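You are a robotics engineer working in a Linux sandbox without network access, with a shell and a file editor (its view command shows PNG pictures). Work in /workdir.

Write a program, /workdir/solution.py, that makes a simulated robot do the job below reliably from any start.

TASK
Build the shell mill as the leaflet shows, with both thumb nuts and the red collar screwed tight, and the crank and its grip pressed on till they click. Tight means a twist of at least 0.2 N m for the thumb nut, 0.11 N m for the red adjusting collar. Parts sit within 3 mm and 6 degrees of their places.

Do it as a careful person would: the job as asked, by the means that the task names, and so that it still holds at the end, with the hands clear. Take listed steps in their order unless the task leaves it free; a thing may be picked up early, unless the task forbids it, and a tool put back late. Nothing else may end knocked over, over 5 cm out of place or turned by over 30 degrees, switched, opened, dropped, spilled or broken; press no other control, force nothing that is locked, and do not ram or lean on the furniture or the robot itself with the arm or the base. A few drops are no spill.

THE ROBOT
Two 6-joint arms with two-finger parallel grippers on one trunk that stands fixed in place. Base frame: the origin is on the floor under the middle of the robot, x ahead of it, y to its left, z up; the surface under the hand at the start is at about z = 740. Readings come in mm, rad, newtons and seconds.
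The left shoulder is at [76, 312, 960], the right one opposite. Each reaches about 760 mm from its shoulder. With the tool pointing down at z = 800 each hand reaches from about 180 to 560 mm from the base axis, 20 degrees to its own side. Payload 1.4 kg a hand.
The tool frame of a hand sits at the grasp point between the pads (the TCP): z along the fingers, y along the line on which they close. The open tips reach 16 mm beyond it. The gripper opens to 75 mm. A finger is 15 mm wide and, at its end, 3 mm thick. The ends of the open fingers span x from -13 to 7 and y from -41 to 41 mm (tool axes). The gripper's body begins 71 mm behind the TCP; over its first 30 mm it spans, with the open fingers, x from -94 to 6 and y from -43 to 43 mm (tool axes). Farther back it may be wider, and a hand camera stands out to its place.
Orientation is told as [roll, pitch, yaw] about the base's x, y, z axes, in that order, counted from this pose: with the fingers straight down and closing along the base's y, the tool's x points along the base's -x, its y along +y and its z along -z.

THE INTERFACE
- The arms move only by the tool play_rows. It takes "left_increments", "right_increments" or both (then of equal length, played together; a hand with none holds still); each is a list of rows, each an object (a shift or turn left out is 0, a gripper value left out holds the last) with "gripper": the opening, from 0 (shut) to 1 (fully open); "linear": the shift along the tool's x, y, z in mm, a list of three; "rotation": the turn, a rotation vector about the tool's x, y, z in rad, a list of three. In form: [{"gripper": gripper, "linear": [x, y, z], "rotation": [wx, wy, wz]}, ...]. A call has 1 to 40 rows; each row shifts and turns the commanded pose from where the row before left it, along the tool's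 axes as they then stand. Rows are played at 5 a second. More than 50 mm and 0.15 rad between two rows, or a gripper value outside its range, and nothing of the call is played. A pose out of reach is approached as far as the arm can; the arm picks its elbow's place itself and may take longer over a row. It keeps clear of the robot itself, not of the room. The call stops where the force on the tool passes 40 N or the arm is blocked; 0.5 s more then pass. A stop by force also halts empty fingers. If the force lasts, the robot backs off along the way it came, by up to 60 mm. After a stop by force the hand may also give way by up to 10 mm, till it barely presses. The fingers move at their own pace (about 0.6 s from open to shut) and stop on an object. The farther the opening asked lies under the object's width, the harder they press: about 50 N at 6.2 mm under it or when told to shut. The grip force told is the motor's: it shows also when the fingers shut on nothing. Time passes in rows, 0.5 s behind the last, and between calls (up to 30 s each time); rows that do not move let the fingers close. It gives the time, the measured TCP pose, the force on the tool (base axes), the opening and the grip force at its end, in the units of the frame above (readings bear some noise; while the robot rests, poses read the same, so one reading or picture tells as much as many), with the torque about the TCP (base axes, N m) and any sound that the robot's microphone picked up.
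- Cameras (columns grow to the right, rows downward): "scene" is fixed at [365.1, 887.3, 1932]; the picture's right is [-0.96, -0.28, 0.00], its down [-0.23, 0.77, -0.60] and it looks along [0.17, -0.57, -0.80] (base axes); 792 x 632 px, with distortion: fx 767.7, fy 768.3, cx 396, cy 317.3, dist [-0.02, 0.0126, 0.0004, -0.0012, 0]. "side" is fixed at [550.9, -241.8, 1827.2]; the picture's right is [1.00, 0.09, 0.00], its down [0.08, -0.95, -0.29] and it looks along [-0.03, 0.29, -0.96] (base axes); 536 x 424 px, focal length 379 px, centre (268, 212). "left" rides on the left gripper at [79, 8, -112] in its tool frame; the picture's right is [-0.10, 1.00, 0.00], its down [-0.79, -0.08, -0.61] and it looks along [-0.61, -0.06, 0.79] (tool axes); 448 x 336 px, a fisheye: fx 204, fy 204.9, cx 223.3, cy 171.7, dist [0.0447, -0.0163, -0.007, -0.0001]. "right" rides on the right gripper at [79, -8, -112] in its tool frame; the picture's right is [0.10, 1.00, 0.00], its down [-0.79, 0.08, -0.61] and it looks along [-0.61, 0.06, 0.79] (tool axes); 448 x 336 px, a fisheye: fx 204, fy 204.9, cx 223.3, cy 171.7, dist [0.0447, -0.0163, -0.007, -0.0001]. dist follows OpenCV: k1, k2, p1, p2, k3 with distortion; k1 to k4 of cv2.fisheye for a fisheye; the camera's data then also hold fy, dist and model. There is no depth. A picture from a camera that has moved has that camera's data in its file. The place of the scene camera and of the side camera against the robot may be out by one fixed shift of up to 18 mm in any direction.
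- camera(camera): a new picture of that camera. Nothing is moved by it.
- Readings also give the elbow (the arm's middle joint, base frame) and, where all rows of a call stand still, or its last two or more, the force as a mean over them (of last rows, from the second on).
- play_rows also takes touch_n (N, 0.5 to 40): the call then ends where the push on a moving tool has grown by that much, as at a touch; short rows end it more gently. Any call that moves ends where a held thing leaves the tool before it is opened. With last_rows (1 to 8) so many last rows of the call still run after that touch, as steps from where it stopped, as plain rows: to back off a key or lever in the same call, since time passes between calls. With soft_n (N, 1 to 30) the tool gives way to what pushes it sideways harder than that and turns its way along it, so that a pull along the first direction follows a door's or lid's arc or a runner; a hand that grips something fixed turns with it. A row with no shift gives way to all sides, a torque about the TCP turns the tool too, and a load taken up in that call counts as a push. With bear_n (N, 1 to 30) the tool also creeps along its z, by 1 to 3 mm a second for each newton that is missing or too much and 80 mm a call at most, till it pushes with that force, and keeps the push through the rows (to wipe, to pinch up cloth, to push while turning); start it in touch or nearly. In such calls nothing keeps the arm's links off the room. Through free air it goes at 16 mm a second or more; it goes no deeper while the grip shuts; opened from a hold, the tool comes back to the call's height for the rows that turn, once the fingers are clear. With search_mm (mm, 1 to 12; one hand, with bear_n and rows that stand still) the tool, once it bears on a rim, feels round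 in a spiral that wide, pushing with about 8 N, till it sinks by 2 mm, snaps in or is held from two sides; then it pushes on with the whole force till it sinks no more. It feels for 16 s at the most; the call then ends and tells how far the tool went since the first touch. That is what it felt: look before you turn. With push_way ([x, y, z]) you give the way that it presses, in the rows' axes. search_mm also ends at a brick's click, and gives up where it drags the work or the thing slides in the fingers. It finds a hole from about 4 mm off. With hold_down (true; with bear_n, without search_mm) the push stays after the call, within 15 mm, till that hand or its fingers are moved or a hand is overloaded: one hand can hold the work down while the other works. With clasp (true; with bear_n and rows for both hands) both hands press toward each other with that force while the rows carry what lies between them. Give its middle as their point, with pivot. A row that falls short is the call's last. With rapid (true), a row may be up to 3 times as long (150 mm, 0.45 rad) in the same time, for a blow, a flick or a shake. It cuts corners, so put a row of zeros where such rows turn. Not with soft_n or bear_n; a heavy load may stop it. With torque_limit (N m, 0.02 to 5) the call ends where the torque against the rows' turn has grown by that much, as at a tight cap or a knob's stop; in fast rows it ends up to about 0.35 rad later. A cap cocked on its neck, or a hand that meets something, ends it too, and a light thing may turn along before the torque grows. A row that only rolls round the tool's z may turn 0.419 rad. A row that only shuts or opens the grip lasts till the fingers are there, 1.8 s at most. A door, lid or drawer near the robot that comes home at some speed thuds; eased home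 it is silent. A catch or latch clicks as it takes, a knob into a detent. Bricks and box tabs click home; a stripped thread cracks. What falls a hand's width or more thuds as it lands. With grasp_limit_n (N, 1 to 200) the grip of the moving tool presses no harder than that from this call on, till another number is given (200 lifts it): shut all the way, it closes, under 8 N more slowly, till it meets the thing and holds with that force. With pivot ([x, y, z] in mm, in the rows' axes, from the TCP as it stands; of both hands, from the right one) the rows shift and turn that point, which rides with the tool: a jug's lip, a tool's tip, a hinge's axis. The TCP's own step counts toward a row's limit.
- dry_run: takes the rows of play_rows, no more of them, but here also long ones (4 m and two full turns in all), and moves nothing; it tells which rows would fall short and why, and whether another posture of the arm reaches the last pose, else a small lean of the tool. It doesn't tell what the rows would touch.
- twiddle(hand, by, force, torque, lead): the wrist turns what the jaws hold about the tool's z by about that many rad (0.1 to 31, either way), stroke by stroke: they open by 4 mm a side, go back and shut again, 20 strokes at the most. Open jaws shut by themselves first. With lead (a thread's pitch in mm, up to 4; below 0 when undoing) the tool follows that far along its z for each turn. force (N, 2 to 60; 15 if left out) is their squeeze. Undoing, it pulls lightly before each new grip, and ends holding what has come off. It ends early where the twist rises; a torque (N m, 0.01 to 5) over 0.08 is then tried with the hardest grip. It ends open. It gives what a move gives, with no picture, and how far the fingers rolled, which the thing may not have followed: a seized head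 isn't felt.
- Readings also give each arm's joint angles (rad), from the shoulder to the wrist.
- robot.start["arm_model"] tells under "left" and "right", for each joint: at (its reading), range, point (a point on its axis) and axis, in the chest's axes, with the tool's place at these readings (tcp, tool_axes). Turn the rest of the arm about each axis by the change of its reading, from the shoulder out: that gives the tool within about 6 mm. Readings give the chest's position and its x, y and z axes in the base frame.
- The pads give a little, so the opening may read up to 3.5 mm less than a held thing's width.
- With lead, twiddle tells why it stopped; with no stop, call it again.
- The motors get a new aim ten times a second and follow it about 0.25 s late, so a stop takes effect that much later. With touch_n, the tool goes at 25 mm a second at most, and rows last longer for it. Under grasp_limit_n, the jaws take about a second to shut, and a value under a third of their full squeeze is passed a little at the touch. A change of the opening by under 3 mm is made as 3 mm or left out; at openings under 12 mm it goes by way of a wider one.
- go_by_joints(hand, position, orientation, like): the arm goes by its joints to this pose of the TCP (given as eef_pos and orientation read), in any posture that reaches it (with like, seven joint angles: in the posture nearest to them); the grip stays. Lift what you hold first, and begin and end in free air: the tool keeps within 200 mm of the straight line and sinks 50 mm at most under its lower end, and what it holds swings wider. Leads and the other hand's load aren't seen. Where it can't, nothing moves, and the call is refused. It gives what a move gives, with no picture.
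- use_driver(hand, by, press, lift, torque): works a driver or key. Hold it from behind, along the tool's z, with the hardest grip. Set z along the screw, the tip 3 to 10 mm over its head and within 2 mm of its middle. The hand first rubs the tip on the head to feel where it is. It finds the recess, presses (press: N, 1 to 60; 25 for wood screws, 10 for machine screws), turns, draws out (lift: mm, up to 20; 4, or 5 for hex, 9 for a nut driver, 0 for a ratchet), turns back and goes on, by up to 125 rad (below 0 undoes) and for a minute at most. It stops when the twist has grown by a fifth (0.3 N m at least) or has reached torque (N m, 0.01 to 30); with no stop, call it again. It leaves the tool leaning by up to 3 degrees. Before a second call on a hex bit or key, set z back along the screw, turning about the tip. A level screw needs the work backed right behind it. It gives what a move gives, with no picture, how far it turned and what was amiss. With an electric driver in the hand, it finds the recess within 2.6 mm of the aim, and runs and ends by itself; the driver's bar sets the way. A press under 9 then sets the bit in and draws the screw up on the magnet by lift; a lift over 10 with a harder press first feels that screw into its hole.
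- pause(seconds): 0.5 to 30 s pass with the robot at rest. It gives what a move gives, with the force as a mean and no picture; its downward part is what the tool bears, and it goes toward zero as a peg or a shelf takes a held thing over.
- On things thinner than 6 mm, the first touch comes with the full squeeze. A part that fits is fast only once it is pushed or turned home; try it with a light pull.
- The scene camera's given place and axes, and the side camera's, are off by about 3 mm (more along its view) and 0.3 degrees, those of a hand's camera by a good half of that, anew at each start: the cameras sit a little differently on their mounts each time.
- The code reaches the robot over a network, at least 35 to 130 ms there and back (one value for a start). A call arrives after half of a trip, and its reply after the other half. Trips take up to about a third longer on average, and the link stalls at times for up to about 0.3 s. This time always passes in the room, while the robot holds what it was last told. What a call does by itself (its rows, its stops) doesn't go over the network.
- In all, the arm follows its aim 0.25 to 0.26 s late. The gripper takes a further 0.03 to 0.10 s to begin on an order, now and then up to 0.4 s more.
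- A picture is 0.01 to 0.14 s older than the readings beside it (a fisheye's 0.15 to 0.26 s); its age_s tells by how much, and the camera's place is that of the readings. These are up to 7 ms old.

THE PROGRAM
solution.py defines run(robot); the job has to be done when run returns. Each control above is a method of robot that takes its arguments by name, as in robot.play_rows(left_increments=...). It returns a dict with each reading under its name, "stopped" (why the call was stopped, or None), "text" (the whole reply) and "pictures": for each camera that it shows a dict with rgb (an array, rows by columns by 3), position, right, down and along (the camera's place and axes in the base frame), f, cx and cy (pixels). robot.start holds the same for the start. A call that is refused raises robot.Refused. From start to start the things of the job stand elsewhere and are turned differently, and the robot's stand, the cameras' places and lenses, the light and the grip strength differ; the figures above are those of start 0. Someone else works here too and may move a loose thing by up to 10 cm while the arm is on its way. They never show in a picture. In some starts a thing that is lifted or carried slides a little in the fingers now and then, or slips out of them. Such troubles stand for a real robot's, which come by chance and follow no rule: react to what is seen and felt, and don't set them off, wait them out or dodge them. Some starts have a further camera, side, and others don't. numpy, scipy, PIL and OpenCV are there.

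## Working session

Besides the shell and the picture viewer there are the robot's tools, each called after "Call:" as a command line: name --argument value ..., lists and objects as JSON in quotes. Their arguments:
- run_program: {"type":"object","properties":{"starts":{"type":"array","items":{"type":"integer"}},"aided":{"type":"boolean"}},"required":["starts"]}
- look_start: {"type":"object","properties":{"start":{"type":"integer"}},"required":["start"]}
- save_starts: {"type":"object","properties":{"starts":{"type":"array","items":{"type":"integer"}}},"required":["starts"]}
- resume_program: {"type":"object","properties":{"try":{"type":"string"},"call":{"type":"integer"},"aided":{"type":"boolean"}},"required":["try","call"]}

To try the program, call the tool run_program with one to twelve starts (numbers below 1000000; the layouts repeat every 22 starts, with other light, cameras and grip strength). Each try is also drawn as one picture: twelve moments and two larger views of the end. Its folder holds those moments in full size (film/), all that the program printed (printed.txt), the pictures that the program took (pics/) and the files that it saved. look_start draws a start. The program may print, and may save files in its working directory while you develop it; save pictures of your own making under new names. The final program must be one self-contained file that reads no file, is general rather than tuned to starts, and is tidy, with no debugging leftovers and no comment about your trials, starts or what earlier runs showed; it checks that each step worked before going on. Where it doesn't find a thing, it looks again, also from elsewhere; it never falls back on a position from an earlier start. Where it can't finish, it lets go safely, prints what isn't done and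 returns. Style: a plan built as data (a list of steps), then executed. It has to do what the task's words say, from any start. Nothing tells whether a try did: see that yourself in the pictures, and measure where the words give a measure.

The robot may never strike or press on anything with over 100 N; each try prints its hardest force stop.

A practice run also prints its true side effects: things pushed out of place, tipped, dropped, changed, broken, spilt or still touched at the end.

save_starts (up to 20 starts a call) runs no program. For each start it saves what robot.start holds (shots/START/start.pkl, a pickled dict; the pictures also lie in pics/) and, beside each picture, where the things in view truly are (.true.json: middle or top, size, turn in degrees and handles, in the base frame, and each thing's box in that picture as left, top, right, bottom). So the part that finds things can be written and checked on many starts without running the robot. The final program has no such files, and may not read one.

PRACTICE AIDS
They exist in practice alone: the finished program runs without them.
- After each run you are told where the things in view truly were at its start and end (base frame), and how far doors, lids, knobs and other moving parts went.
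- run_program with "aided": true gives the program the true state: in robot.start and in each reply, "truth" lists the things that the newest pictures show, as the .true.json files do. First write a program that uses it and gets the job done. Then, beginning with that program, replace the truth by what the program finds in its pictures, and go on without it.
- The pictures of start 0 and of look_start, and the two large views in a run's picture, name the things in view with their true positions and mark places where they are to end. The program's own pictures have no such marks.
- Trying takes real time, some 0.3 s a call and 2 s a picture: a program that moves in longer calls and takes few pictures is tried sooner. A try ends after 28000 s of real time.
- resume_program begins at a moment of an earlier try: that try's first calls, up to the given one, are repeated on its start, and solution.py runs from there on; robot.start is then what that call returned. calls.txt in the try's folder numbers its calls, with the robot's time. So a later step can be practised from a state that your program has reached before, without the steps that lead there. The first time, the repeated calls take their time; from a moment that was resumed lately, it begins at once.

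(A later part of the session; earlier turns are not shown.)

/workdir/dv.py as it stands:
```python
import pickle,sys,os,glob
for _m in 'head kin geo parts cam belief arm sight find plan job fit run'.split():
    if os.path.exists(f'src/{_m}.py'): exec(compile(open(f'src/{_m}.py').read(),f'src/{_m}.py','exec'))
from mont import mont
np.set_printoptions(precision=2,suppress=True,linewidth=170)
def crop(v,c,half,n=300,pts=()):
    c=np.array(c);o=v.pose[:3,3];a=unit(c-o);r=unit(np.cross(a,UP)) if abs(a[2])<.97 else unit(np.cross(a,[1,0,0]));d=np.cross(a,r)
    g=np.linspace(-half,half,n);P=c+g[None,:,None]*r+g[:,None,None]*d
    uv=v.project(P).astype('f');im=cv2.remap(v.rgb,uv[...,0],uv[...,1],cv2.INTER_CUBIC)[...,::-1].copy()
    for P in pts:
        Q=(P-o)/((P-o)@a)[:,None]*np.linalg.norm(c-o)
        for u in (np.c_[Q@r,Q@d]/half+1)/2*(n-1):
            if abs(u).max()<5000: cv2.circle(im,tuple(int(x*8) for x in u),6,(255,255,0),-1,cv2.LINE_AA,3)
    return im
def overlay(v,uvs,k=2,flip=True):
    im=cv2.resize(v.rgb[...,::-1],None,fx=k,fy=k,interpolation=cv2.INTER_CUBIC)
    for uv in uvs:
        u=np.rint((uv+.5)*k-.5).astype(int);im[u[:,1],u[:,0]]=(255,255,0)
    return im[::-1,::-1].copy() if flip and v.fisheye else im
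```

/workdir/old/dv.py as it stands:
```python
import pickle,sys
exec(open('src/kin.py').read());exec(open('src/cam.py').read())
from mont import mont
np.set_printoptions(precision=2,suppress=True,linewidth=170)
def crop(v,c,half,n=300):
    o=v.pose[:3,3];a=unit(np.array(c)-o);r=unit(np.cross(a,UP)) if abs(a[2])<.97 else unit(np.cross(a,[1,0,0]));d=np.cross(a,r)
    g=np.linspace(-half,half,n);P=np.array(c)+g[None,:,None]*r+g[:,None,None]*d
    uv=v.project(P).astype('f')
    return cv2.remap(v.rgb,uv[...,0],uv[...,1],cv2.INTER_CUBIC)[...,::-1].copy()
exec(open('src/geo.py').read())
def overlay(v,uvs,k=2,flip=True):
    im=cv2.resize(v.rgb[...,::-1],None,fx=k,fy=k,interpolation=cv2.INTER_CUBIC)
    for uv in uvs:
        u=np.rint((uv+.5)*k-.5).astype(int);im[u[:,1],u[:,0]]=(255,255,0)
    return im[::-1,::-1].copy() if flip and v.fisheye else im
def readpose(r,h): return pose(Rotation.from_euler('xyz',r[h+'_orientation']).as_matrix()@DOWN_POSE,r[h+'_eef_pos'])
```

View /workdir/v/a.jpg

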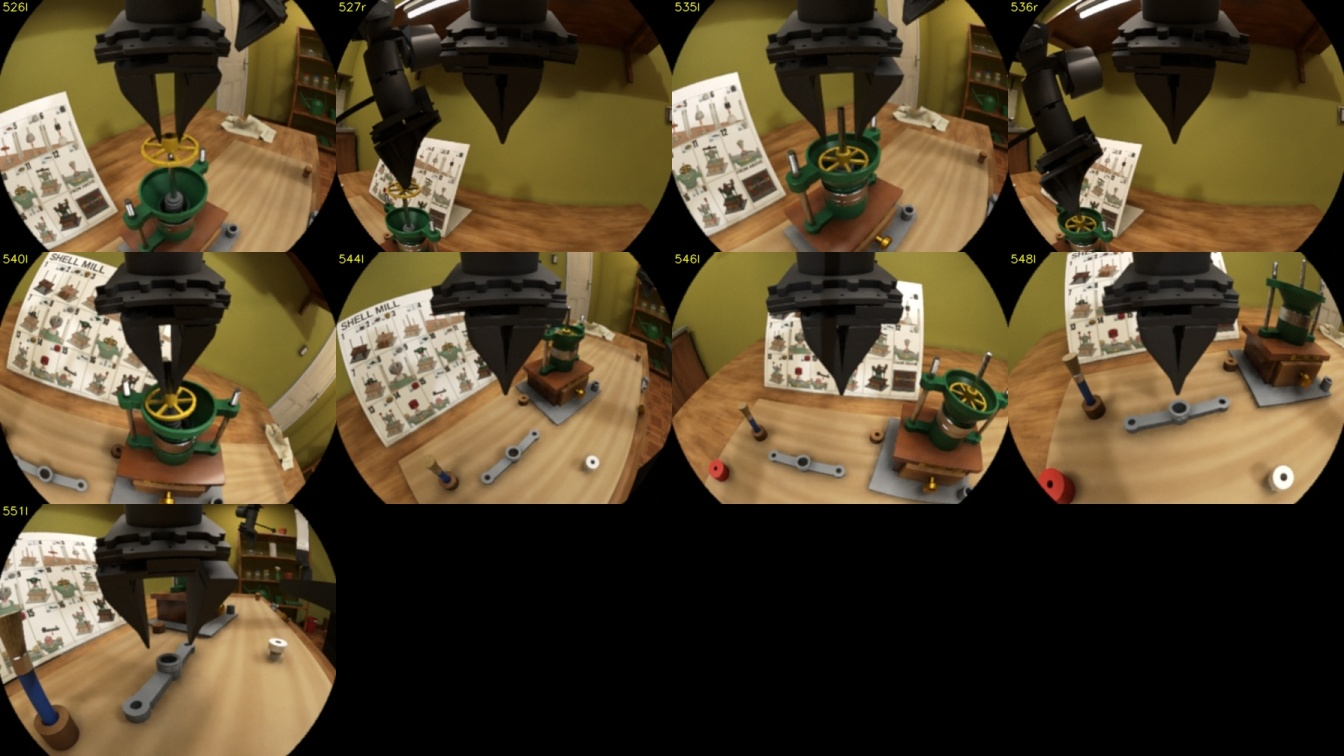

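```bash
cd /workdir && L(){ awk -F'[][]' -v a=$2 -v b=$3 '$2>=a && $2<=b' runs/$1/log.txt | grep -vE "CHECKP|   at |STOPPED|track|hover" | cut -c1-${4:-120}; }; L 030_start9 835 962; echo; L 030_start15 1030 1062;  L 030_start15 1192 1202; grep found runs/030_start15/log.txt | cut -c1-300
```

```text
[835]    piece 0.09 25.4 [0.38 0.01 0.52]
[839]    tighten 0.74 0.16 -1.4 24.8 [-1.3, 1.9, -0.3]
[840]    tighten 1.11 0.16 -5.2 24.8 [4.7, 3.0, 0.7]
[841]    tighten 1.11 0.19 -8.9 24.8 [4.5, 3.2, -0.2]
[842]    tighten 1.11 0.14 -13.1 24.8 [5.5, 3.5, 1.6]
[843]    tighten 1.11 0.24 -17.3 24.8 [-0.1, 1.4, 0.1]
[844]    tighten 1.11 0.17 -21.9 24.8 [5.0, 2.9, 1.0]
[845]    tighten 1.11 0.22 -26.6 24.8 [7.6, 4.8, -0.4]
[846]    tighten 1.11 0.23 -31.0 24.8 [4.9, 4.0, 0.8]
[847]    tighten 1.11 0.25 -35.2 24.8 [5.6, 3.5, 0.3]
[848]    tighten 1.11 0.27 -38.7 24.8 [-4.2, 0.0, -0.1]
[849]    tighten 1.11 0.3 -41.6 24.8 [-4.2, -1.4, 0.6]
[850]    tighten 1.11 0.35 -44.4 24.8 [-7.9, -2.0, -0.2]
[851]    tighten 1.11 0.31 -47.5 24.8 [-5.7, -1.7, -0.7]
[852]    tighten 1.11 0.33 -50.4 24.8 [-3.5, -1.5, -0.6]
[853]    tighten 1.11 0.34 -53.0 24.8 [-3.6, -3.0, -0.6]
[857]   height 17 0.09 [-0.46 -0.37  1.81] 1458.2
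[859] Setback: stopped in row 5 (right hand): the held thing left the tool; the commanded pose is now the measured one
[861]   stroke right 40.0 89.27042204869177 -39.27042204869177
[867]   grasp miss [0.25 0.31 1.64]
[868]   grasp miss [-0.05  0.28  0.94]
[871]   height 0 0.25 [-0.42  0.98 -0.14] 1479.7
[873]    piece 0.08 22.7 [5.97 5.29 4.97]
[874] Setback: stopped in row 3 (right hand): the held thing left the tool; the commanded pose is now the measured one
[877]   stroke right 40.0 89.27042204869177 -39.27042204869177
[883]   grasp miss [-1.58 -0.27 -0.27]
[884]   grasp miss [-2.19 -0.65  0.92]
[888]   height 0 0.32 [-2.23  1.06  0.5 ] 1503.0
[890] Setback: stopped in row 5 (right hand): the held thing left the tool; the commanded pose is now the measured one
[892]   stroke right 40.0 89.27042204869177 -39.27042204869177
[898]   grasp miss [-1.61  0.79 -0.3 ]
[901]   height 0 0.4 [-1.17 -0.08 -0.88] 1523.6
[903]    piece 0.13 26.7 [2.44 1.61 0.13]
[904] Setback: stopped in row 5 (right hand): the held thing left the tool; the commanded pose is now the measured one
[907]   stroke right 40.0 89.27042204869177 -39.27042204869177
[913]   grasp miss [-0.95  0.84  1.19]
[916]   height 0 0.32 [-2.17 -0.39 -0.15] 1546.3
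[918] Setback: stopped in row 5 (right hand): the held thing left the tool; the commanded pose is now the measured one
[920]   stroke right 40.0 89.27042204869177 -39.27042204869177
[926]   grasp miss [ 0.39 -0.7   1.7 ]
[927]   grasp miss [ 0.06 -0.22  2.29]
[931]   height 0 0.36 [-1.82 -0.33  0.  ] 1568.4
[933]    piece 0.2 26.7 [1.75 1.13 0.91]
[934] Setback: stopped in row 5 (right hand): the held thing left the tool; the commanded pose is now the measured one
[937]   stroke right 40.0 89.27042204869177 -39.27042204869177
[943]   grasp miss [-0.64 -0.66  2.02]
[944]   grasp miss [-0.41 -0.2  -0.  ]
[947]   height 0 0.26 [-2.18 -0.76  0.13] 1590.7
[949]    piece 0.13 26.7 [1.53 0.95 0.91]
[950]    piece 0.03 21.9 [6.9  1.18 5.76]
[954]    tighten 0.74 0.36 -0.9 26.5 [4.5, 3.9, 0.1]
[955]    tighten 0.87 0.57 -2.3 26.5 [9.2, 2.8, 1.7]
[956]    tighten 0.87 0.45 -4.1 26.2 [-2.9, -1.0, -1.3]
[960]   seated [  0.43 -58.06 170.75] [-0.21 -0.01  0.  ] 0.58
[960]   stroke left 50.0 29.270422048691767 -94.27042204869176

[1030]    tighten 0.58 0.23 -0.6 37.0 [-2.3, 0.7, 3.2]
[1031]    tighten 0.76 0.29 -2.3 37.0 [4.5, 1.6, -1.8]
[1032]    tighten 0.86 0.36 -4.6 37.0 [7.3, 1.3, 3.5]
[1033]    tighten 0.86 0.77 -5.5 37.0 [5.2, 1.0, 2.9]
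[1037]   seated [  0.42  -0.21 172.41] [ 0.47 -0.19 -0.  ] 0.69
[1040]   confirm crank 0.33
[1040]   route crank cost 4.3 n 1 checked 2
[1040]   move right (0, 0, 13.8) from [-199. -280.   10.] h54 p30 to [  0.   0. 199.] h0 p45 short 0.0 cpu 0.3
[1046]   grasp miss [0.71 1.2  0.16]
[1047]   gap 21.1 22 53.5
[1054]   guide 0.60 [  0.8   -0.37 172.35]
[1057]   guide 0.64 [  0.91  -0.58 172.26]
[1057]   gate miss [-0.88 -0.84  6.95] [ 0.08 -0.52  0.02]
[1057] Setback: the right hand can't reach that far
[1192]   sink [ 0.59 -0.1   1.75] [-0.24 -0.08  0.25]
[1192]   lowered [-72.41 -74.11   9.75] short 0.0
[1196]   seated [-72.91 -74.82   8.83] [-0.39 -0.16  0.  ] 0.63
[1200]   confirm grip 0.31
[1200] Setback: no grasp brings the grip to its place
[45] found drawer:0.52 foot:0.73 sweeper:0.42(t19) cone:0.40(t7) worm:0.67 housing:0.67 ring:0.55 hopper:0.64(t18) guard:0.57 bridge:0.66 top:0.70 collar:0.80 crank:0.64(t4) grip:0.50(t180) left nut:0.74 right nut:0.72
[70] found sweeper:0.60(t15) cone:0.46 hopper:0.64(t19) grip:0.37(t180)
[1220] found grip:0.51(t180)
[1226] found grip:0.37(t180)
[1251] found grip:0.52(t180)
[1258] found grip:0.33(t179)
[1272] found grip:0.42(t180)
[1278] found grip:0.29(t180)
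[1303] found grip:0.44(t180)
[1310] found grip:0.30(t180)
```

```bash
cd /workdir && cat > L.sh <<'E'
#!/bin/sh
awk -F'[][]' -v a=$2 -v b=$3 '$2>=a && $2<=b' runs/$1/log.txt | grep -vE "CHECKP|   at |STOPPED|${4:-track|hover}" | cut -c1-130
E
chmod +x L.sh; ./L.sh 030_start15 1041 1110 zzz | head -40; python3 sh.py 030_start15 1198-1228 26 200 2 grip
```

```text
[1043]   hover 0.44
[1045]   hover 0.41
[1046]   grasp miss [0.71 1.2  0.16]
[1047]   gap 21.1 22 53.5
[1049]   track 0.55 slid 1.2 6.7
[1049]   track 0.77 slid 1.1 5.5 WIDE
[1054]   track 0.63 slid 0.1 0.4
[1054]   guide 0.60 [  0.8   -0.37 172.35]
[1057]   track 0.59 slid 0.2 0.5
[1057]   guide 0.64 [  0.91  -0.58 172.26]
[1057]   gate miss [-0.88 -0.84  6.95] [ 0.08 -0.52  0.02]
[1057] Setback: the right hand can't reach that far
[1059]   track 0.68 slid 0.2 0.5
[1061]   track 0.78 slid 0.1 0.1
[1069]   confirm crank 0.72
[1069]   route crank cost 3.7 n 1 checked 2
[1069]   move right (0, 0, 13.8) from [-182.  171.   12.] h71 p55 to [  0.   0. 199.] h-20 p55 short 0.0 cpu 0.4
[1073]   hover 0.72
[1075]   hover 0.72
[1076]   grasp miss [0.73 2.04 0.16]
[1077]   grasp miss [ 1.1   0.51 -0.62]
[1078]   gap 20.8 22 54.5
[1080]   track 0.60 slid 1.2 1.3
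[1084]   track 0.41 slid 0.6 0.7
[1084]   guide 0.51 [  0.86  -0.76 172.17]
[1087]   track 0.58 slid 0.7 0.6
[1087]   guide 0.46 [  1.02  -0.98 172.28]
[1087]   gate miss [2.09 0.23 6.5 ] [-0.06 -0.71 -0.34]
[1091]   track 0.60 slid 0.5 0.3
[1091]   guide 0.54 [  1.12  -1.18 172.29]
[1091]   gate miss [1.76 0.46 8.58] [ 0.29 -0.6  -0.32]
[1095]   track 0.58 slid 0.3 0.2
[1095]   guide 0.53 [  1.37  -1.16 172.29]
[1095]   gate miss [1.47 0.05 8.66] [ 0.21 -0.41 -0.37]
[1099]   track 0.62 slid 0.1 0.3
[1099]   guide 0.50 [  1.45  -1.28 172.29]
[1099]   gate miss [1.2  0.65 6.  ] [ 0.23 -0.38 -0.27]
[1100]   sink [1.81 1.98 7.22] [ 0.46 -0.69  0.28]
[1101]   bore [ 0.3  -0.46  5.79]
[1102]   sink [2.17 1.08 5.67] [ 0.32 -0.75  0.11]Traceback (most recent call last):
  File "/workdir/sh.py", line 19, in <module>
    c=apply(T[fo],shape(fo).middle) if fo in T else apply(T['base'],eval(fo))
                                                                    ~~~~^^^^
  File "<string>", line 1, in <module>
NameError: name 'grip' is not defined
```

View /workdir/v/a.jpg

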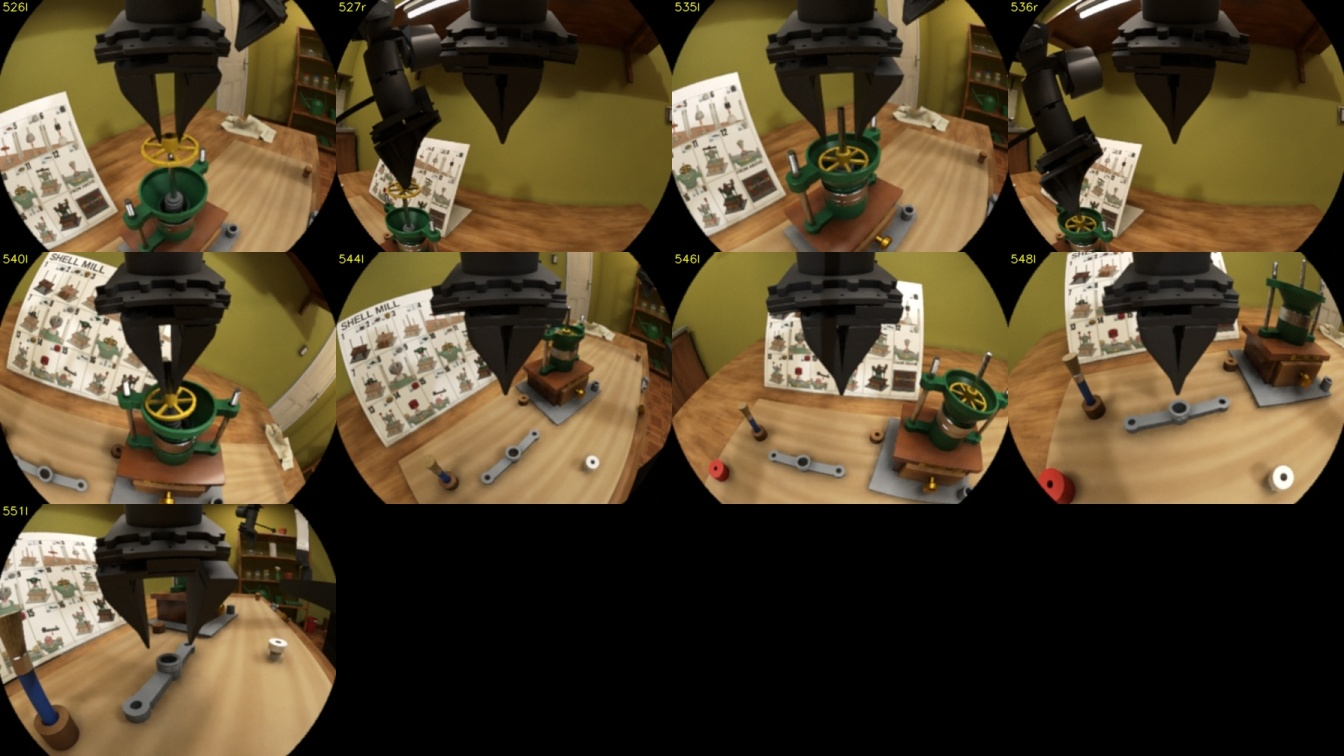

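```bash
cd /workdir && wc -l src/*.py && cat mk.sh go.sh exp6.py dev.py q.sh L.sh ed.py
```

```text
   188 src/arm.py
   222 src/belief.py
   114 src/cam.py
   229 src/find.py
   445 src/fit.py
   162 src/geo.py
    17 src/head.py
   310 src/job.py
   120 src/kin.py
   140 src/parts.py
   312 src/plan.py
    55 src/run.py
   254 src/sight.py
  2568 total
#!/bin/sh
# mk.sh [dev file]: build solution.py
cd /workdir; : > solution.py
for m in head kin geo parts cam belief arm sight find plan job fit run; do [ -f src/$m.py ] && cat src/$m.py >> solution.py; done
for f in "$@"; do cat $f >> solution.py; done
python3 -c "compile(open('solution.py').read(),'s','exec')"
#!/bin/sh
# go.sh exp.py "steps" cap [run tag]: dev build, optionally resuming from a checkpoint
cd /workdir
if [ -n "$4" ]; then d=runs/$4; echo "CK='/workdir/$d/ck_$5.pkl'" > /tmp/ck.py; python3 -c "import pickle;print('$d call',pickle.load(open('$d/ck_$5.pkl','rb'))['call'])"; else echo "CK=None" > /tmp/ck.py; fi
echo "STEPS=$2;CAP=$3" >> /tmp/ck.py
./mk.sh dev.py /tmp/ck.py $1
NAMES=[k for k in KINDS if k!='nut']+['left nut','right nut']
class Cap(Exception): pass
def trouble_log(w):
    import sys
    print('   at',' '.join(f'{f.name}' for f in traceback.extract_tb(sys.exc_info()[2])[2:]))
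    checkpoint(w,f'f{NC[0]}')
    if max(a.reply['t'] for a in w.arms.values())>CAP: raise Cap()
def run(robot):
    w=begin(robot,Fitter,NAMES,CK)
    try:
        if CK or persevere(w,w.prepare,lambda:None):
            for i in STEPS:
                s=PLAN[i];FOCUS[0]=s.part;checkpoint(w,str(i))
                if not persevere(w,lambda:w.perform(s),lambda:w.recover(s)):
                    print('GAVE UP',s.part)
                    if not persevere(w,w.free_hands,lambda:None) or s.part not in('drawer','brush','guard','sweeper','worm','top'): break
            persevere(w,w.free_hands,lambda:None)
    except Exception: print('CRASH',traceback.format_exc()[-900:])
    checkpoint(w,'end');finish()
import pickle,builtins,traceback
np.set_printoptions(precision=2,suppress=True,linewidth=200,legacy='1.25')
LOG=open('log.txt','w');NC=[0];PICS=[];NP=[0]
def print(*a,**k): builtins.print(f"[{NC[0]}]",*a,**k,file=LOG,flush=True)
def crop(v,c,half,n=300,pts=()):
    c=np.array(c);o=v.pose[:3,3];a=unit(c-o);r=unit(np.cross(a,UP)) if abs(a[2])<.97 else unit(np.cross(a,[1,0,0]));d=np.cross(a,r)
    g=np.linspace(-half,half,n);P=c+g[None,:,None]*r+g[:,None,None]*d
    uv=v.project(P).astype('f');im=cv2.remap(v.rgb,uv[...,0],uv[...,1],cv2.INTER_CUBIC)[...,::-1].copy()
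    for P in pts:
        Q=(P-o)/((P-o)@a)[:,None]*np.linalg.norm(c-o)
        for u in (np.c_[Q@r,Q@d]/half+1)/2*(n-1):
            if abs(u).max()<5000: cv2.circle(im,tuple(int(x*8) for x in u),4,(255,255,0),-1,cv2.LINE_AA,3)
    return im
class Rb:
    def __init__(s,r): s.r=r;s.start=r.start;s.Refused=r.Refused
    def __getattr__(s,n):
        def f(**k):
            o=getattr(s.r,n)(**k);NC[0]+=1
            if o.get('stopped'): print('STOPPED',o['stopped'])
            for l in o['text'].split('\n'):
                if n!='camera' and l and not l.startswith(('t:','left_','right_','chest ','left joints allow','right joints allow','stop')): print('TEXT',l)
            return o
        return f
FOCUS=[None];TRACE=[];REC=[]
_snap=World.snap
def flush(w):
    while PICS:
        v,n,mot=PICS.pop(0)
        if v.name in SIDE and np.allclose(mot,w.arms[v.name].motors): v.pose=w.cameras[v.name].camera
        REC.append(dict(call=n,name=v.name,pose=v.pose,things={b.name:b.pose for b in w.things},focus=FOCUS[0],tools={h:(a.tool,a.gap) for h,a in w.arms.items()}))
def snap(w,name):
    v=_snap(w,name);PICS.append((v,NC[0],w.arms[name].motors.copy() if name in SIDE else 0));return v
World.snap=snap
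WW=[None];_play=Arm.play
def play(a,*x,**k): flush(WW[0]);return _play(a,*x,**k)
Arm.play=play
def hp(t): return f"h{math.atan2(-t[0,1],t[1,1])/DEGREE:.0f} p{math.atan2(-t[2,0],-t[2,2])/DEGREE:.0f}"
_fm=Router.first_move
def fm(s,*a,**k):
    t=time.process_time();m=_fm(s,*a,**k);print('  move',m.arm.name,m.bite.point,'from',apply(inverse(s.world.mill.pose),s.body.middle).round(),hp(s.body.pose@m.grasp),'to',(inverse(s.world.mill.pose)@m.place)[:3,3].round(),hp(m.place@m.grasp),'short',m.short,'cpu %.1f'%(time.process_time()-t));return m
Router.first_move=fm
def checkpoint(w,tag):
    flush(w);nm=lambda b:b and b.name
    S=dict(call=NC[0],cov=w.belief.cov,world={k:v for k,v in vars(w).items() if k not in('robot','belief','arms','cameras','mill','plank','parts')},
      bodies=[{k:(nm(v) if k=='holder' else v) for k,v in vars(b).items() if k not in('belief','kind','shape')} for b in w.belief.members if isinstance(b,Body)],
      arms={h:{k:(nm(v) if k=='held' else (v.values,v.belief.cov,v.anchor.local) if k=='lag' else v) for k,v in vars(a).items() if k not in('robot','world','belief','lens','fingers','error','reply','bite')} for h,a in w.arms.items()},cams=list(w.cameras),pics=PIC0[0])
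    pickle.dump(S,open(f'ck_{tag.replace(" ","_")}.pkl','wb'));print('CHECKPOINT',tag,'t',max(a.reply['t'] for a in w.arms.values()),'cpu %.0f'%time.process_time())
PIC0=[None]
def begin(robot,cls,names,ck=None):
    rb=Rb(robot)
    if ck:
        S=pickle.load(open(ck,'rb'));rb.start={**robot.start,'pictures':S['pics']};NC[0]=S['call']
        if 'left_eef_pos' not in rb.start: rb.start={**rb.pause(seconds=.5),'pictures':S['pics']}
    PIC0[0]={k:{**p,'rgb':np.zeros(p['rgb'].shape[:2]+(0,),'u1')} for k,p in rb.start['pictures'].items()}
    w=WW[0]=cls(rb,names)
    if ck:
        w.belief.cov=S['cov'];vars(w).update(S['world'])
        for b,d in zip([b for b in w.belief.members if isinstance(b,Body)],S['bodies']): vars(b).update(d);b.holder=d['holder'] and w.arms[d['holder']]
        for h,a in w.arms.items():
            d=dict(S['arms'][h]);a.values[:]=d.pop('values');L=d.pop('lag')
            if 'aim' in d: L=(L[0],block_diag(L[1],np.zeros((6,6))),d.pop('aim'))
            a.lag.values,a.lag.belief.cov,a.lag.anchor.local=L;vars(a).update(d);a.held=d['held'] and w.parts[d['held']];a.refresh()
    return w
def finish():
    flush(WW[0]);pickle.dump(REC,open('rec.pkl','wb'));pickle.dump(TRACE,open('trace.pkl','wb'))
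#!/bin/sh
# q.sh run: setbacks of all starts
for d in runs/$1_*; do echo "== $d"; grep -E "Setback|   at |GAVE|CRASH|STOPPED|TEXT|Error" $d/log.txt | sed -e 's/; the commanded pose.*//' -e 's/Setback: //' | awk '/   at /{sub(/.*   at (perform )?/,"");printf " @%s",$0;next}{printf "\n%s",$0}' | cut -c1-170 | uniq -f1 -c | sed 's/^ *1 //;s/^ *//' | grep -v '^$'; done
#!/bin/sh
awk -F'[][]' -v a=$2 -v b=$3 '$2>=a && $2<=b' runs/$1/log.txt | grep -vE "CHECKP|   at |STOPPED|${4:-track|hover}" | cut -c1-130
def sub(f,a,b):
    f=f'src/{f}.py';s=open(f).read();assert s.count(a)==1,(f,a,s.count(a));open(f,'w').write(s.replace(a,b))
def cut(f,a,b,new):
    f=f'src/{f}.py';s=open(f).read();i=s.index(a);j=s.index(b,i) if b else len(s);open(f,'w').write(s[:i]+new+s[j:])
```

```bash
cd /workdir && cat src/head.py src/parts.py src/belief.py
```

```text
"""Builds the shell mill of the leaflet with two soft arms and their hand cameras."""
import itertools
import math
import re
import time
from contextlib import contextmanager, suppress
from dataclasses import dataclass, field
from functools import cache, cached_property

import cv2
import numpy as np
from scipy.linalg import block_diag
from scipy.optimize import linear_sum_assignment
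from scipy.spatial import ConvexHull, KDTree
from scipy.spatial.distance import cdist
from scipy.spatial.transform import Rotation


# ---------------------------------------------------------------- the kit
# A part's frame has its origin in the middle of its underside and its long axis along y.
# The mill's frame lies on the board's top, under the spindle's socket.

BOARD = np.array([[-235.0, -441.0], [85.0, 441.0]])
PLATE = np.array([[-89.0, -90.0], [65.0, 90.0]])
BOARD_THICKNESS, PLATE_THICKNESS = 9.0, 7.0
STUD_Y, STUD_TOP = 58.0, 188.0
LEAFLET_LEAN = 0.42
CUP = (-73.0, -74.0)
HOLDERS = {"spindle": (25.0, 145.0, 0.0), "brush": (-15.0, 370.0, 0.0)}


def tube(paint, inner, outer, bottom, top, at=(0.0, 0.0, 0.0)):
    return Lathe(paint, [(inner, bottom), (outer, bottom), (outer, top), (inner, top)], at)


def ears(paint, root, bottom, top):
    """Two arms with the lugs that go over the studs."""
    return [solid for s in (-1, 1) for solid in (block(paint, (-8, 8), (s * root, s * 52), (bottom, top)),
                                                 tube(paint, 4.5, 10.5, bottom, top, (0, s * STUD_Y, 0)))]


@dataclass
class Bite:
    """Where the jaws may take a part: a point between them, the width there, and the headings that fit."""
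    point: tuple
    width: float
    headings: tuple = tuple(range(0, 360, 10))
    cost: float = 0.0
    depth: float = 5.5

    def tools(self, heading, pitch):
        """Tool poses in the part's frame, with the finger tips a depth beyond the point."""
        anchor = np.stack([3.2 * abs(np.sin(2 * pitch)), 0 * pitch, 0 * pitch + 16 - self.depth], -1)
        return pose(attitude(heading, pitch), self.point) @ pose(position=-anchor)


@dataclass(eq=False)
class Kind:
    """A kind of part: its solids, how often it repeats in a turn (0 if round), its mass in kg and its bites."""
    solids: list
    repeats: int
    mass: float = 0.0
    bites: list = field(default_factory=list)
    step: float = 1.5

    @cached_property
    def shape(self):
        return Shape(self.solids, self.step)

    @cached_property
    def likenesses(self):
        """The turns that leave the part as it is."""
        count = self.repeats or 36
        return pose(yawed(2 * math.pi * np.arange(count) / count))

    @cached_property
    def rests(self):
        """The attitudes in which the part lies still on a level top, the upright one first."""
        planes, centre = ConvexHull(self.shape.skin).equations, self.shape.skin.mean(0)
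        depths = planes[:, :3] @ centre + planes[:, 3]
        feet = centre - depths[:, None] * planes[:, :3]
        steady = (feet @ planes[:, :3].T + planes[:, 3]).max(1) < 1e-3
        downs = [-UP]
        for down in planes[steady, :3][np.argsort(-depths[steady])]:
            if (self.likenesses[:, :3, :3] @ down @ np.transpose(downs)).max() < 0.8:
                downs.append(down)
        return [turn([0, math.acos(np.clip(-z, -1, 1)), 0]) @ yawed(-math.atan2(y + 0.0, x + 0.0) * (self.repeats > 0))
                for x, y, z in downs]


MILL = Kind([
    block("grey", *PLATE.T, (0, PLATE_THICKNESS)), block("brown", (-54, 54), (-74, 74), (56, 68)),
    *[block("brown", (-49.5, 50), (s * 44, s * 62), (7, 56)) for s in (-1, 1)],
    *[Lathe("steel", [(0, 68), (4, 68), (4, STUD_TOP - 4), (2, STUD_TOP), (0, STUD_TOP)], (0, s * STUD_Y, 0))
      for s in (-1, 1)],
    tube("grey", 6.5, 11, 7, 29, (*CUP, 0)), tube("dark", 0, 24, 68, 68.2), tube("grey", 8, 12, 68, 68.4),
    tube("brown", 4.5, 12, 0, 16, HOLDERS["spindle"]), tube("brown", 6.5, 14.5, 0, 20, HOLDERS["brush"])], 1)
PLANK = Kind([block("board", *BOARD.T, (-BOARD_THICKNESS, 0))], 1, step=12.0)

KINDS = {
    "drawer": Kind([
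        block("wood", (-39, -31), (-50, 50), (0, 45)), block("wood", (-31, 59), (-42, 42), (0, 4)),
        *[block("wood", (-31, 59), (s * 37, s * 42), (0, 38)) for s in (-1, 1)],
        block("wood", (54, 59), (-42, 42), (0, 38)),
        Lathe("brass", [(0, 0), (4, 0), (4, 12), (11, 12), (11, 18), (8, 20), (0, 20)], (-39, 0, 24),
              turn([0, -math.pi / 2, 0]))], 1, 0.1,
        [Bite((-54, 0, 24), 22, (0,), depth=10), *[Bite((5, s * 39.5, 27), 5, (0, 180), 1.0) for s in (-1, 1)],
         *[Bite((-35, s * 26, 35), 8, (90, 270), 2.0) for s in (-1, 1)], Bite((56.5, 0, 26), 5, (90, 270), 2.0)]),
    "foot": Kind([Lathe("brass", [(0, 0), (6.5, 0), (7.7, 1.2), (7.7, 10), (11, 10), (11, 20), (6, 20), (4.3, 18),
                                  (4.3, 3), (0, 3)])], 0, 0.04, [Bite((0, 0, 16.3), 22)]),
    "spindle": Kind([Lathe("steel", [(0, 0), (2.5, 0), (4, 2), (4, 17), (8, 17), (8, 20), (4, 20), (4, 143), (2, 146),
                                     (0, 146)])], 0, 0.065,
                    [Bite((0, 0, 82), 8, depth=12), Bite((0, 0, 72), 8, cost=2.0, depth=3.5),
                     Bite((0, 0, 131), 8, cost=1.5, depth=10)]),
    "sweeper": Kind([tube("orange", 4.3, 9, 0, 12),
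                     *[block("orange", (-1.4, 1.4), (s * 8, s * 22), (0, 8)) for s in (-1, 1)]], 2, 0.005,
                    [Bite((0, 0, 8.7), 18), Bite((0, 0, 8.5), 44, (0, 180), 1.0)]),
    "cone": Kind([Lathe("steel", [(4.3, 0), (18, 0), (18, 7), (11, 24), (4.3, 24)])], 0, 0.125,
                 [Bite((0, 0, 8.3), 36)]),
    "worm": Kind([Lathe("grey", [(4.3, 0), (9, 0), (9, 2), (11.3, 4), (11.3, 20), (9, 22), (9, 24), (4.3, 24)])],
                 0, 0.05, [Bite((0, 0, 11), 23)]),
    "housing": Kind([tube("green", 25, 30, 0, 32), *ears("green", 27, 0, 12)], 2, 0.24, [Bite((0, 0, 21), 60)]),
    "ring": Kind([Lathe("steel", [(20, 0), (23.4, 0), (24.6, 6), (29, 6), (29, 26), (18, 26), (15, 20)])], 0, 0.26,
                 [Bite((0, 0, 17.5), 58)]),
    "hopper": Kind([Lathe("green", [(18, 0), (24, 0), (24.2, 3), (41, 31), (41, 40), (38, 40), (38, 32), (18, 3)]),
                    *ears("green", 39, 29, 40)], 2, 0.08,
                   [*[Bite((0, s * STUD_Y, 32), 21) for s in (-1, 1)],
                    *[Bite((0, s * 53.2, 39.5), 30.5, (0, 180), 1.5) for s in (-1, 1)]]),
    "guard": Kind([tube("yellow", 4.4, 8, 0, 14), tube("yellow", 25, 28, 0, 3),
                   *[block("yellow", (-1.2, 1.2), (7, 26), (0, 3), k * math.pi / 3) for k in range(6)]], 6, 0.01,
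                  [Bite((0, 0, 11.5), 16)]),
    "bridge": Kind([Lathe("grey", [(8, 0), (12.5, 0), (12.5, 10), (12, 10), (12, 20), (8, 20)]),
                    *ears("grey", 9, 0, 10)], 2, 0.16, [Bite((0, 0, 18.5), 24)]),
    "top": Kind([Lathe("white", [(4.3, 0), (7.5, 0), (7.5, 14), (12, 14), (12, 23), (4.3, 23)])], 0, 0.01,
                [Bite((0, 0, 19.7), 24)]),
    "nut": Kind([Lathe("brass", [(4.3, 0), (8.5, 0), (8.5, 4), (13.8, 4), (13.8, 14), (4.3, 14)])], 0, 0.045,
                [Bite((0, 0, 9.5), 27.6)]),
    "collar": Kind([Lathe("red", [(12.5, 0), (19, 0), (19, 22), (4.7, 22), (4.7, 19), (12.5, 19)])], 0, 0.02,
                   [Bite((0, 0, 12), 38)]),
    "crank": Kind([Lathe("grey", [(4.2, 0), (11, 0), (11, 16), (9.5, 18), (0, 18), (0, 12), (4.2, 12)]),
                   block("grey", (-7, 7), (-82, -9), (0.4, 5.5)),
                   Lathe("steel", [(0, 5.5), (4, 5.5), (4, 20), (2.5, 22), (0, 22)], (0, -73.5, 0))], 1, 0.1,
                  [Bite((0, 0, 13.8), 22)]),
    "grip": Kind([Lathe("wood", [(4.2, 0), (10, 0), (10.5, 15), (13.7, 22), (13, 30), (5, 34), (0, 34), (0, 17),
                                 (4.2, 17)])], 0, 0.01, [Bite((0, 0, 23), 27.4)]),
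    "brush": Kind([tube("blue", 0, 6, 0, 58), Lathe("steel", [(0, 58), (6.4, 58), (6.4, 70), (9, 90), (0, 90)])],
                  0, 0.02, [Bite((0, 0, 40), 12, depth=10), Bite((0, 0, 35), 12, cost=2.0, depth=4)]),
}

# The hand, in the tool's frame; a finger's inner face lies in y = 0.
FINGER_SECTIONS = [[(x, y, z) for x in (back, 7) for y in (inner, outer)] for z, back, inner, outer in (
    (16, -7, 0, 1.2), (-12, -26, 0.3, 6), (-42, -55, 2, 18.5), (-58, -94, 0, 24), (-71, -94, 0, 24))]
FINGER = Kind([Hull("dark", a + b) for a, b in zip(FINGER_SECTIONS, FINGER_SECTIONS[1:])], 1)
FINGER_RIM = np.vstack([*np.linspace(FINGER_SECTIONS[0], FINGER_SECTIONS[1], 5), *FINGER_SECTIONS[2:]])
PALM = Kind([block("dark", (-94, 7), (-50, 50), (-100, -55)), tube("dark", 0, 32, -200, -100, (-CRANKED, 0, 0))],
            1, step=8.0)


# ---------------------------------------------------------------- what is believed, and how surely

class Belief:
    """One Kalman filter over the errors of the arms, the cameras and the parts."""

    def __init__(self):
        self.cov, self.members = np.zeros((0, 0)), []

    def enrol(self, member, doubt):
        self.members.append(member)
        self.cov = block_diag(self.cov, np.diag(np.square(doubt)))
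        return slice(len(self.cov) - len(doubt), len(self.cov))

    def widen(self, slot, columns):
        """Columns over one member's errors, as columns over all errors."""
        out = np.zeros((len(columns), len(self.cov)))
        out[:, slot] = columns
        return out

    def nudge(self, change):
        for member in self.members:
            if change[member.slot].any():
                member.nudge(change[member.slot])

    def loosen(self, slot, doubt, keep=1.0):
        """Keeps a share of some errors and adds new ones: spreads, or a matrix with one column for each cause."""
        doubt = np.diag(doubt) if np.ndim(doubt) == 1 else doubt
        self.cov[slot] *= keep
        self.cov[:, slot] *= keep
        self.cov[slot, slot] += doubt @ doubt.T

    def recast(self, slot, link):
        """Replaces some errors by a linear mix of all errors."""
        self.cov[slot] = link @ self.cov
        self.cov[:, slot] = self.cov @ link.T

    def fuse(self, link, weight, pull):
        """Takes in a measurement of link @ errors, given in information form."""
        shared = self.cov @ link.T
        gain = shared @ np.linalg.inv(np.eye(len(link)) + weight @ link @ shared)
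        self.cov -= gain @ weight @ shared.T
        self.cov = (self.cov + self.cov.T) / 2
        self.nudge(gain @ pull)

    def measure(self, link, misses, doubt):
        weight = np.diag(1 / np.square(doubt))
        self.fuse(link, weight, weight @ misses)


def spin(axes, origin, point):
    """Columns of (turn, shift of the point) for turns round axes through an origin."""
    return np.hstack([axes, np.cross(axes, point - origin)]).T


def slide(axes):
    return np.hstack([np.zeros_like(axes), axes]).T


def spreads(tilt=0.0, yaw=0.0, level=0.0, height=0.0):
    """Doubts in degrees and millimetres, as spreads of a turn and a shift."""
    return np.array([tilt * DEGREE, tilt * DEGREE, yaw * DEGREE, level, level, height])


class Body:
    """A rigid thing; its pose is kept in the frame of the hand that holds it, or else in the base frame."""

    def __init__(self, belief, name, kind, place=None):
        self.belief, self.name, self.kind = belief, name, kind
        self.shape = kind.shape if kind else None
        self.pivot = self.shape.middle if kind else np.zeros(3)
        self.local, self.holder, self.score, self.last_seen = place, None, 1.0, None
        self.fitted = self.clicked = False
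        self.slot = belief.enrol(self, np.zeros(6))

    @property
    def known(self):
        return self.local is not None

    @property
    def still(self):
        return not self.holder and not self.fitted

    @property
    def pose(self):
        return self.holder.tool @ self.local if self.holder else self.local

    @property
    def middle(self):
        return apply(self.pose, self.pivot)

    def nudge(self, change):
        if self.known:
            self.local = shifted(turned(self.local, change[:3], apply(self.local, self.pivot)), change[3:])

    def motion(self, point):
        """How the body's turn and the place of a point on it follow from the errors."""
        axes = self.holder.tool[:3, :3].T if self.holder else np.eye(3)
        own = self.belief.widen(self.slot, np.hstack([spin(axes, self.middle, point), slide(axes)]))
        return own + self.holder.motion(point) if self.holder else own

    def doubt(self, keep=1.0, **doubts):
        """Adds doubt about the pose of a body at rest, which tilts about its origin."""
        causes = np.hstack([spin(np.eye(3), self.pose[:3, 3], self.middle), slide(np.eye(3))]) if self.known else np.eye(6)
        self.belief.loosen(self.slot, causes * spreads(**doubts), keep)

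    def put(self, place, **doubts):
        """Forgets what was believed and starts from this pose in the base frame (None: not known)."""
        self.last_seen = self.middle if self.known else self.last_seen
        self.local, self.holder, self.fitted = place, None, self.fitted and place is not None
        self.doubt(keep=0.0, **doubts)

    def hand_to(self, holder):
        """From now on the body rides with this arm, or with None stays where it is."""
        place, link = self.pose, self.motion(self.middle)
        if holder:
            back = holder.tool[:3, :3].T
            place, link = inverse(holder.tool) @ place, block_diag(back, back) @ (link - holder.motion(self.middle))
        self.belief.recast(self.slot, link)
        self.local, self.holder = place, holder


# How an arm differs from its readings: each error's expected values and spreads (rad, mm, rad per N m).
ARM_ERRORS = {
    "offset": ([0] * 6, [0.015, 0.012, 0.008, 0.065, 0.02, 0.025]),
    "gain": ([0] * 6, [0.004] * 6),
    "sag": ([0, 6e-4, 3e-4, 6e-3, 7e-3, 0], [0, 6e-4, 6e-4, 6e-3, 6e-3, 6e-3]),
    "lash": ([0.0027, 0, 0, 0, 0, 0], [0.001, 0, 0, 5e-4, 0.001, 0.001]),
    "play": ([0] * 6, [0.0012, 0.001, 0.001, 0.002, 0.002, 0.002]),
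    "stand": ([0, 0, 0], [22.0, 16.0, 8.0]),
    "lean": ([0, -0.013], [0.005, 0.006]),
    "tip": ([1.8, 0, -1.8], [1.5] * 3),
    "lens turn": ([0] * 3, [0.004] * 3),
    "lens shift": ([0] * 3, [1.8] * 3),
}
MID_JOINTS = np.array([0.4, 0.5, 1.7, 0.4, 1.57, 0.0])
LINK_MASSES = np.array([0.0, 1.3, 1.0, 0.45, 0.4, 0.7])


def gravity_torques(hand, joints, load):
    """What the links' weight and a load (kg) at the TCP put on each joint, in N m."""
    points, axes, tool = frames_for(hand, joints)
    hand_points = apply(tool, [[-CRANKED, 0, -150], [-CRANKED, 0, -80], [0, 0, 5]])
    centres = np.concatenate([(points[..., :4, :] + points[..., 1:5, :]) / 2, hand_points], -2)
    borne = np.triu(np.tile(np.append(LINK_MASSES, load), (6, 1)))
    moments = borne @ centres - borne.sum(1)[:, None] * points
    return dot(np.cross(moments, -9.81e-3 * UP), axes)


class ArmModel:
    """Turns an arm's readings into the true pose of its hand and camera."""

    def __init__(self, belief, name, reading, mount):
        self.belief, self.name, self.mount = belief, name, mount
        self.values, doubt = (np.concatenate(column).astype(float) for column in zip(*ARM_ERRORS.values()))
        ends = np.cumsum([len(values) for values, _ in ARM_ERRORS.values()])
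        self.error = dict(zip(ARM_ERRORS, np.split(self.values, ends)))
        self.slot = belief.enrol(self, doubt)
        play_end = self.slot.start + ends[list(ARM_ERRORS).index("play")]
        self.play_slot = slice(play_end - 6, play_end)
        self.motors, self.slack, self.held = joints_for(name, reading), np.zeros(6), None
        self.refresh()

    @property
    def load(self):
        return self.held.kind.mass if self.held else 0.0

    def factors(self, motors, slack):
        """What the first five errors are multiplied by, joint by joint."""
        return np.broadcast_arrays(1.0, motors - MID_JOINTS, gravity_torques(self.name, motors, self.load), slack, 1.0)

    def bend(self, motors, slack):
        """How far the links stand from where the motors are read."""
        return sum(factor * values for factor, values in zip(self.factors(motors, slack), self.error.values()))

    def refresh(self):
        self.base = shifted(turned(pose(), [*self.error["lean"], 0], SHOULDER[self.name]), self.error["stand"])
        self.joints = self.motors + self.bend(self.motors, self.slack)
        self.points, self.axes, self.tool = self.frames(self.joints)
        self.camera = self.tool @ self.mount @ pose(turn(self.error["lens turn"]), self.error["lens shift"])

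    def frames(self, joints):
        points, axes, tool = frames_for(self.name, joints)
        return apply(self.base, points), axes @ self.base[:3, :3].T, self.base @ tool @ pose(position=self.error["tip"])

    def joints_at(self, tool):
        return joints_for(self.name, inverse(self.base) @ tool @ pose(position=-self.error["tip"]))

    def nudge(self, change):
        self.values += change
        self.refresh()

    def motion(self, point, lens=False):
        """How the hand's turn and the place of a point on it (or on its camera) follow from the errors."""
        joints, eye = spin(self.axes, self.points, point), self.camera[:3, :3].T * lens
        columns = [joints * factor for factor in self.factors(self.motors, self.slack)]
        columns += [slide(np.eye(3)), spin(np.eye(3)[:2], SHOULDER[self.name], point), slide(self.tool[:3, :3].T),
                    spin(eye, self.camera[:3, 3], point), slide(eye)]
        return self.belief.widen(self.slot, np.hstack(columns))

    def unsettle(self, about):
        """Allows for a small slide of the board, and a small turn of it about a point."""
        causes = {name: np.zeros((len(values), 3)) for name, values in self.error.items()}
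        causes["offset"][0, 2] = -0.005 * SIDE[self.name]
        causes["stand"][:] = np.column_stack([*np.eye(3)[:2], np.cross(0.005 * UP, SHOULDER[self.name] - about)])
        self.belief.loosen(self.slot, np.vstack(list(causes.values())))

    def slack_along(self, path):
        """Which side of its backlash each link lies on, as the motors go through these angles."""
        slack = [self.slack]
        for step in np.diff(np.vstack([self.motors, path]), axis=0):
            slack.append(np.clip(slack[-1] - step / 0.003, -1, 1))
        return np.array(slack[1:])

    def moved(self, path):
        """Takes note that the motors went through these angles."""
        keep = math.exp(-norm(np.diff(np.vstack([self.motors, path]), axis=0)).sum() / 0.6)
        self.motors, self.slack = path[-1], self.slack_along(path)[-1]
        self.error["play"] *= keep
        self.belief.loosen(self.play_slot, np.array(ARM_ERRORS["play"][1]) * math.sqrt(1 - keep ** 2), keep)
        self.refresh()
```

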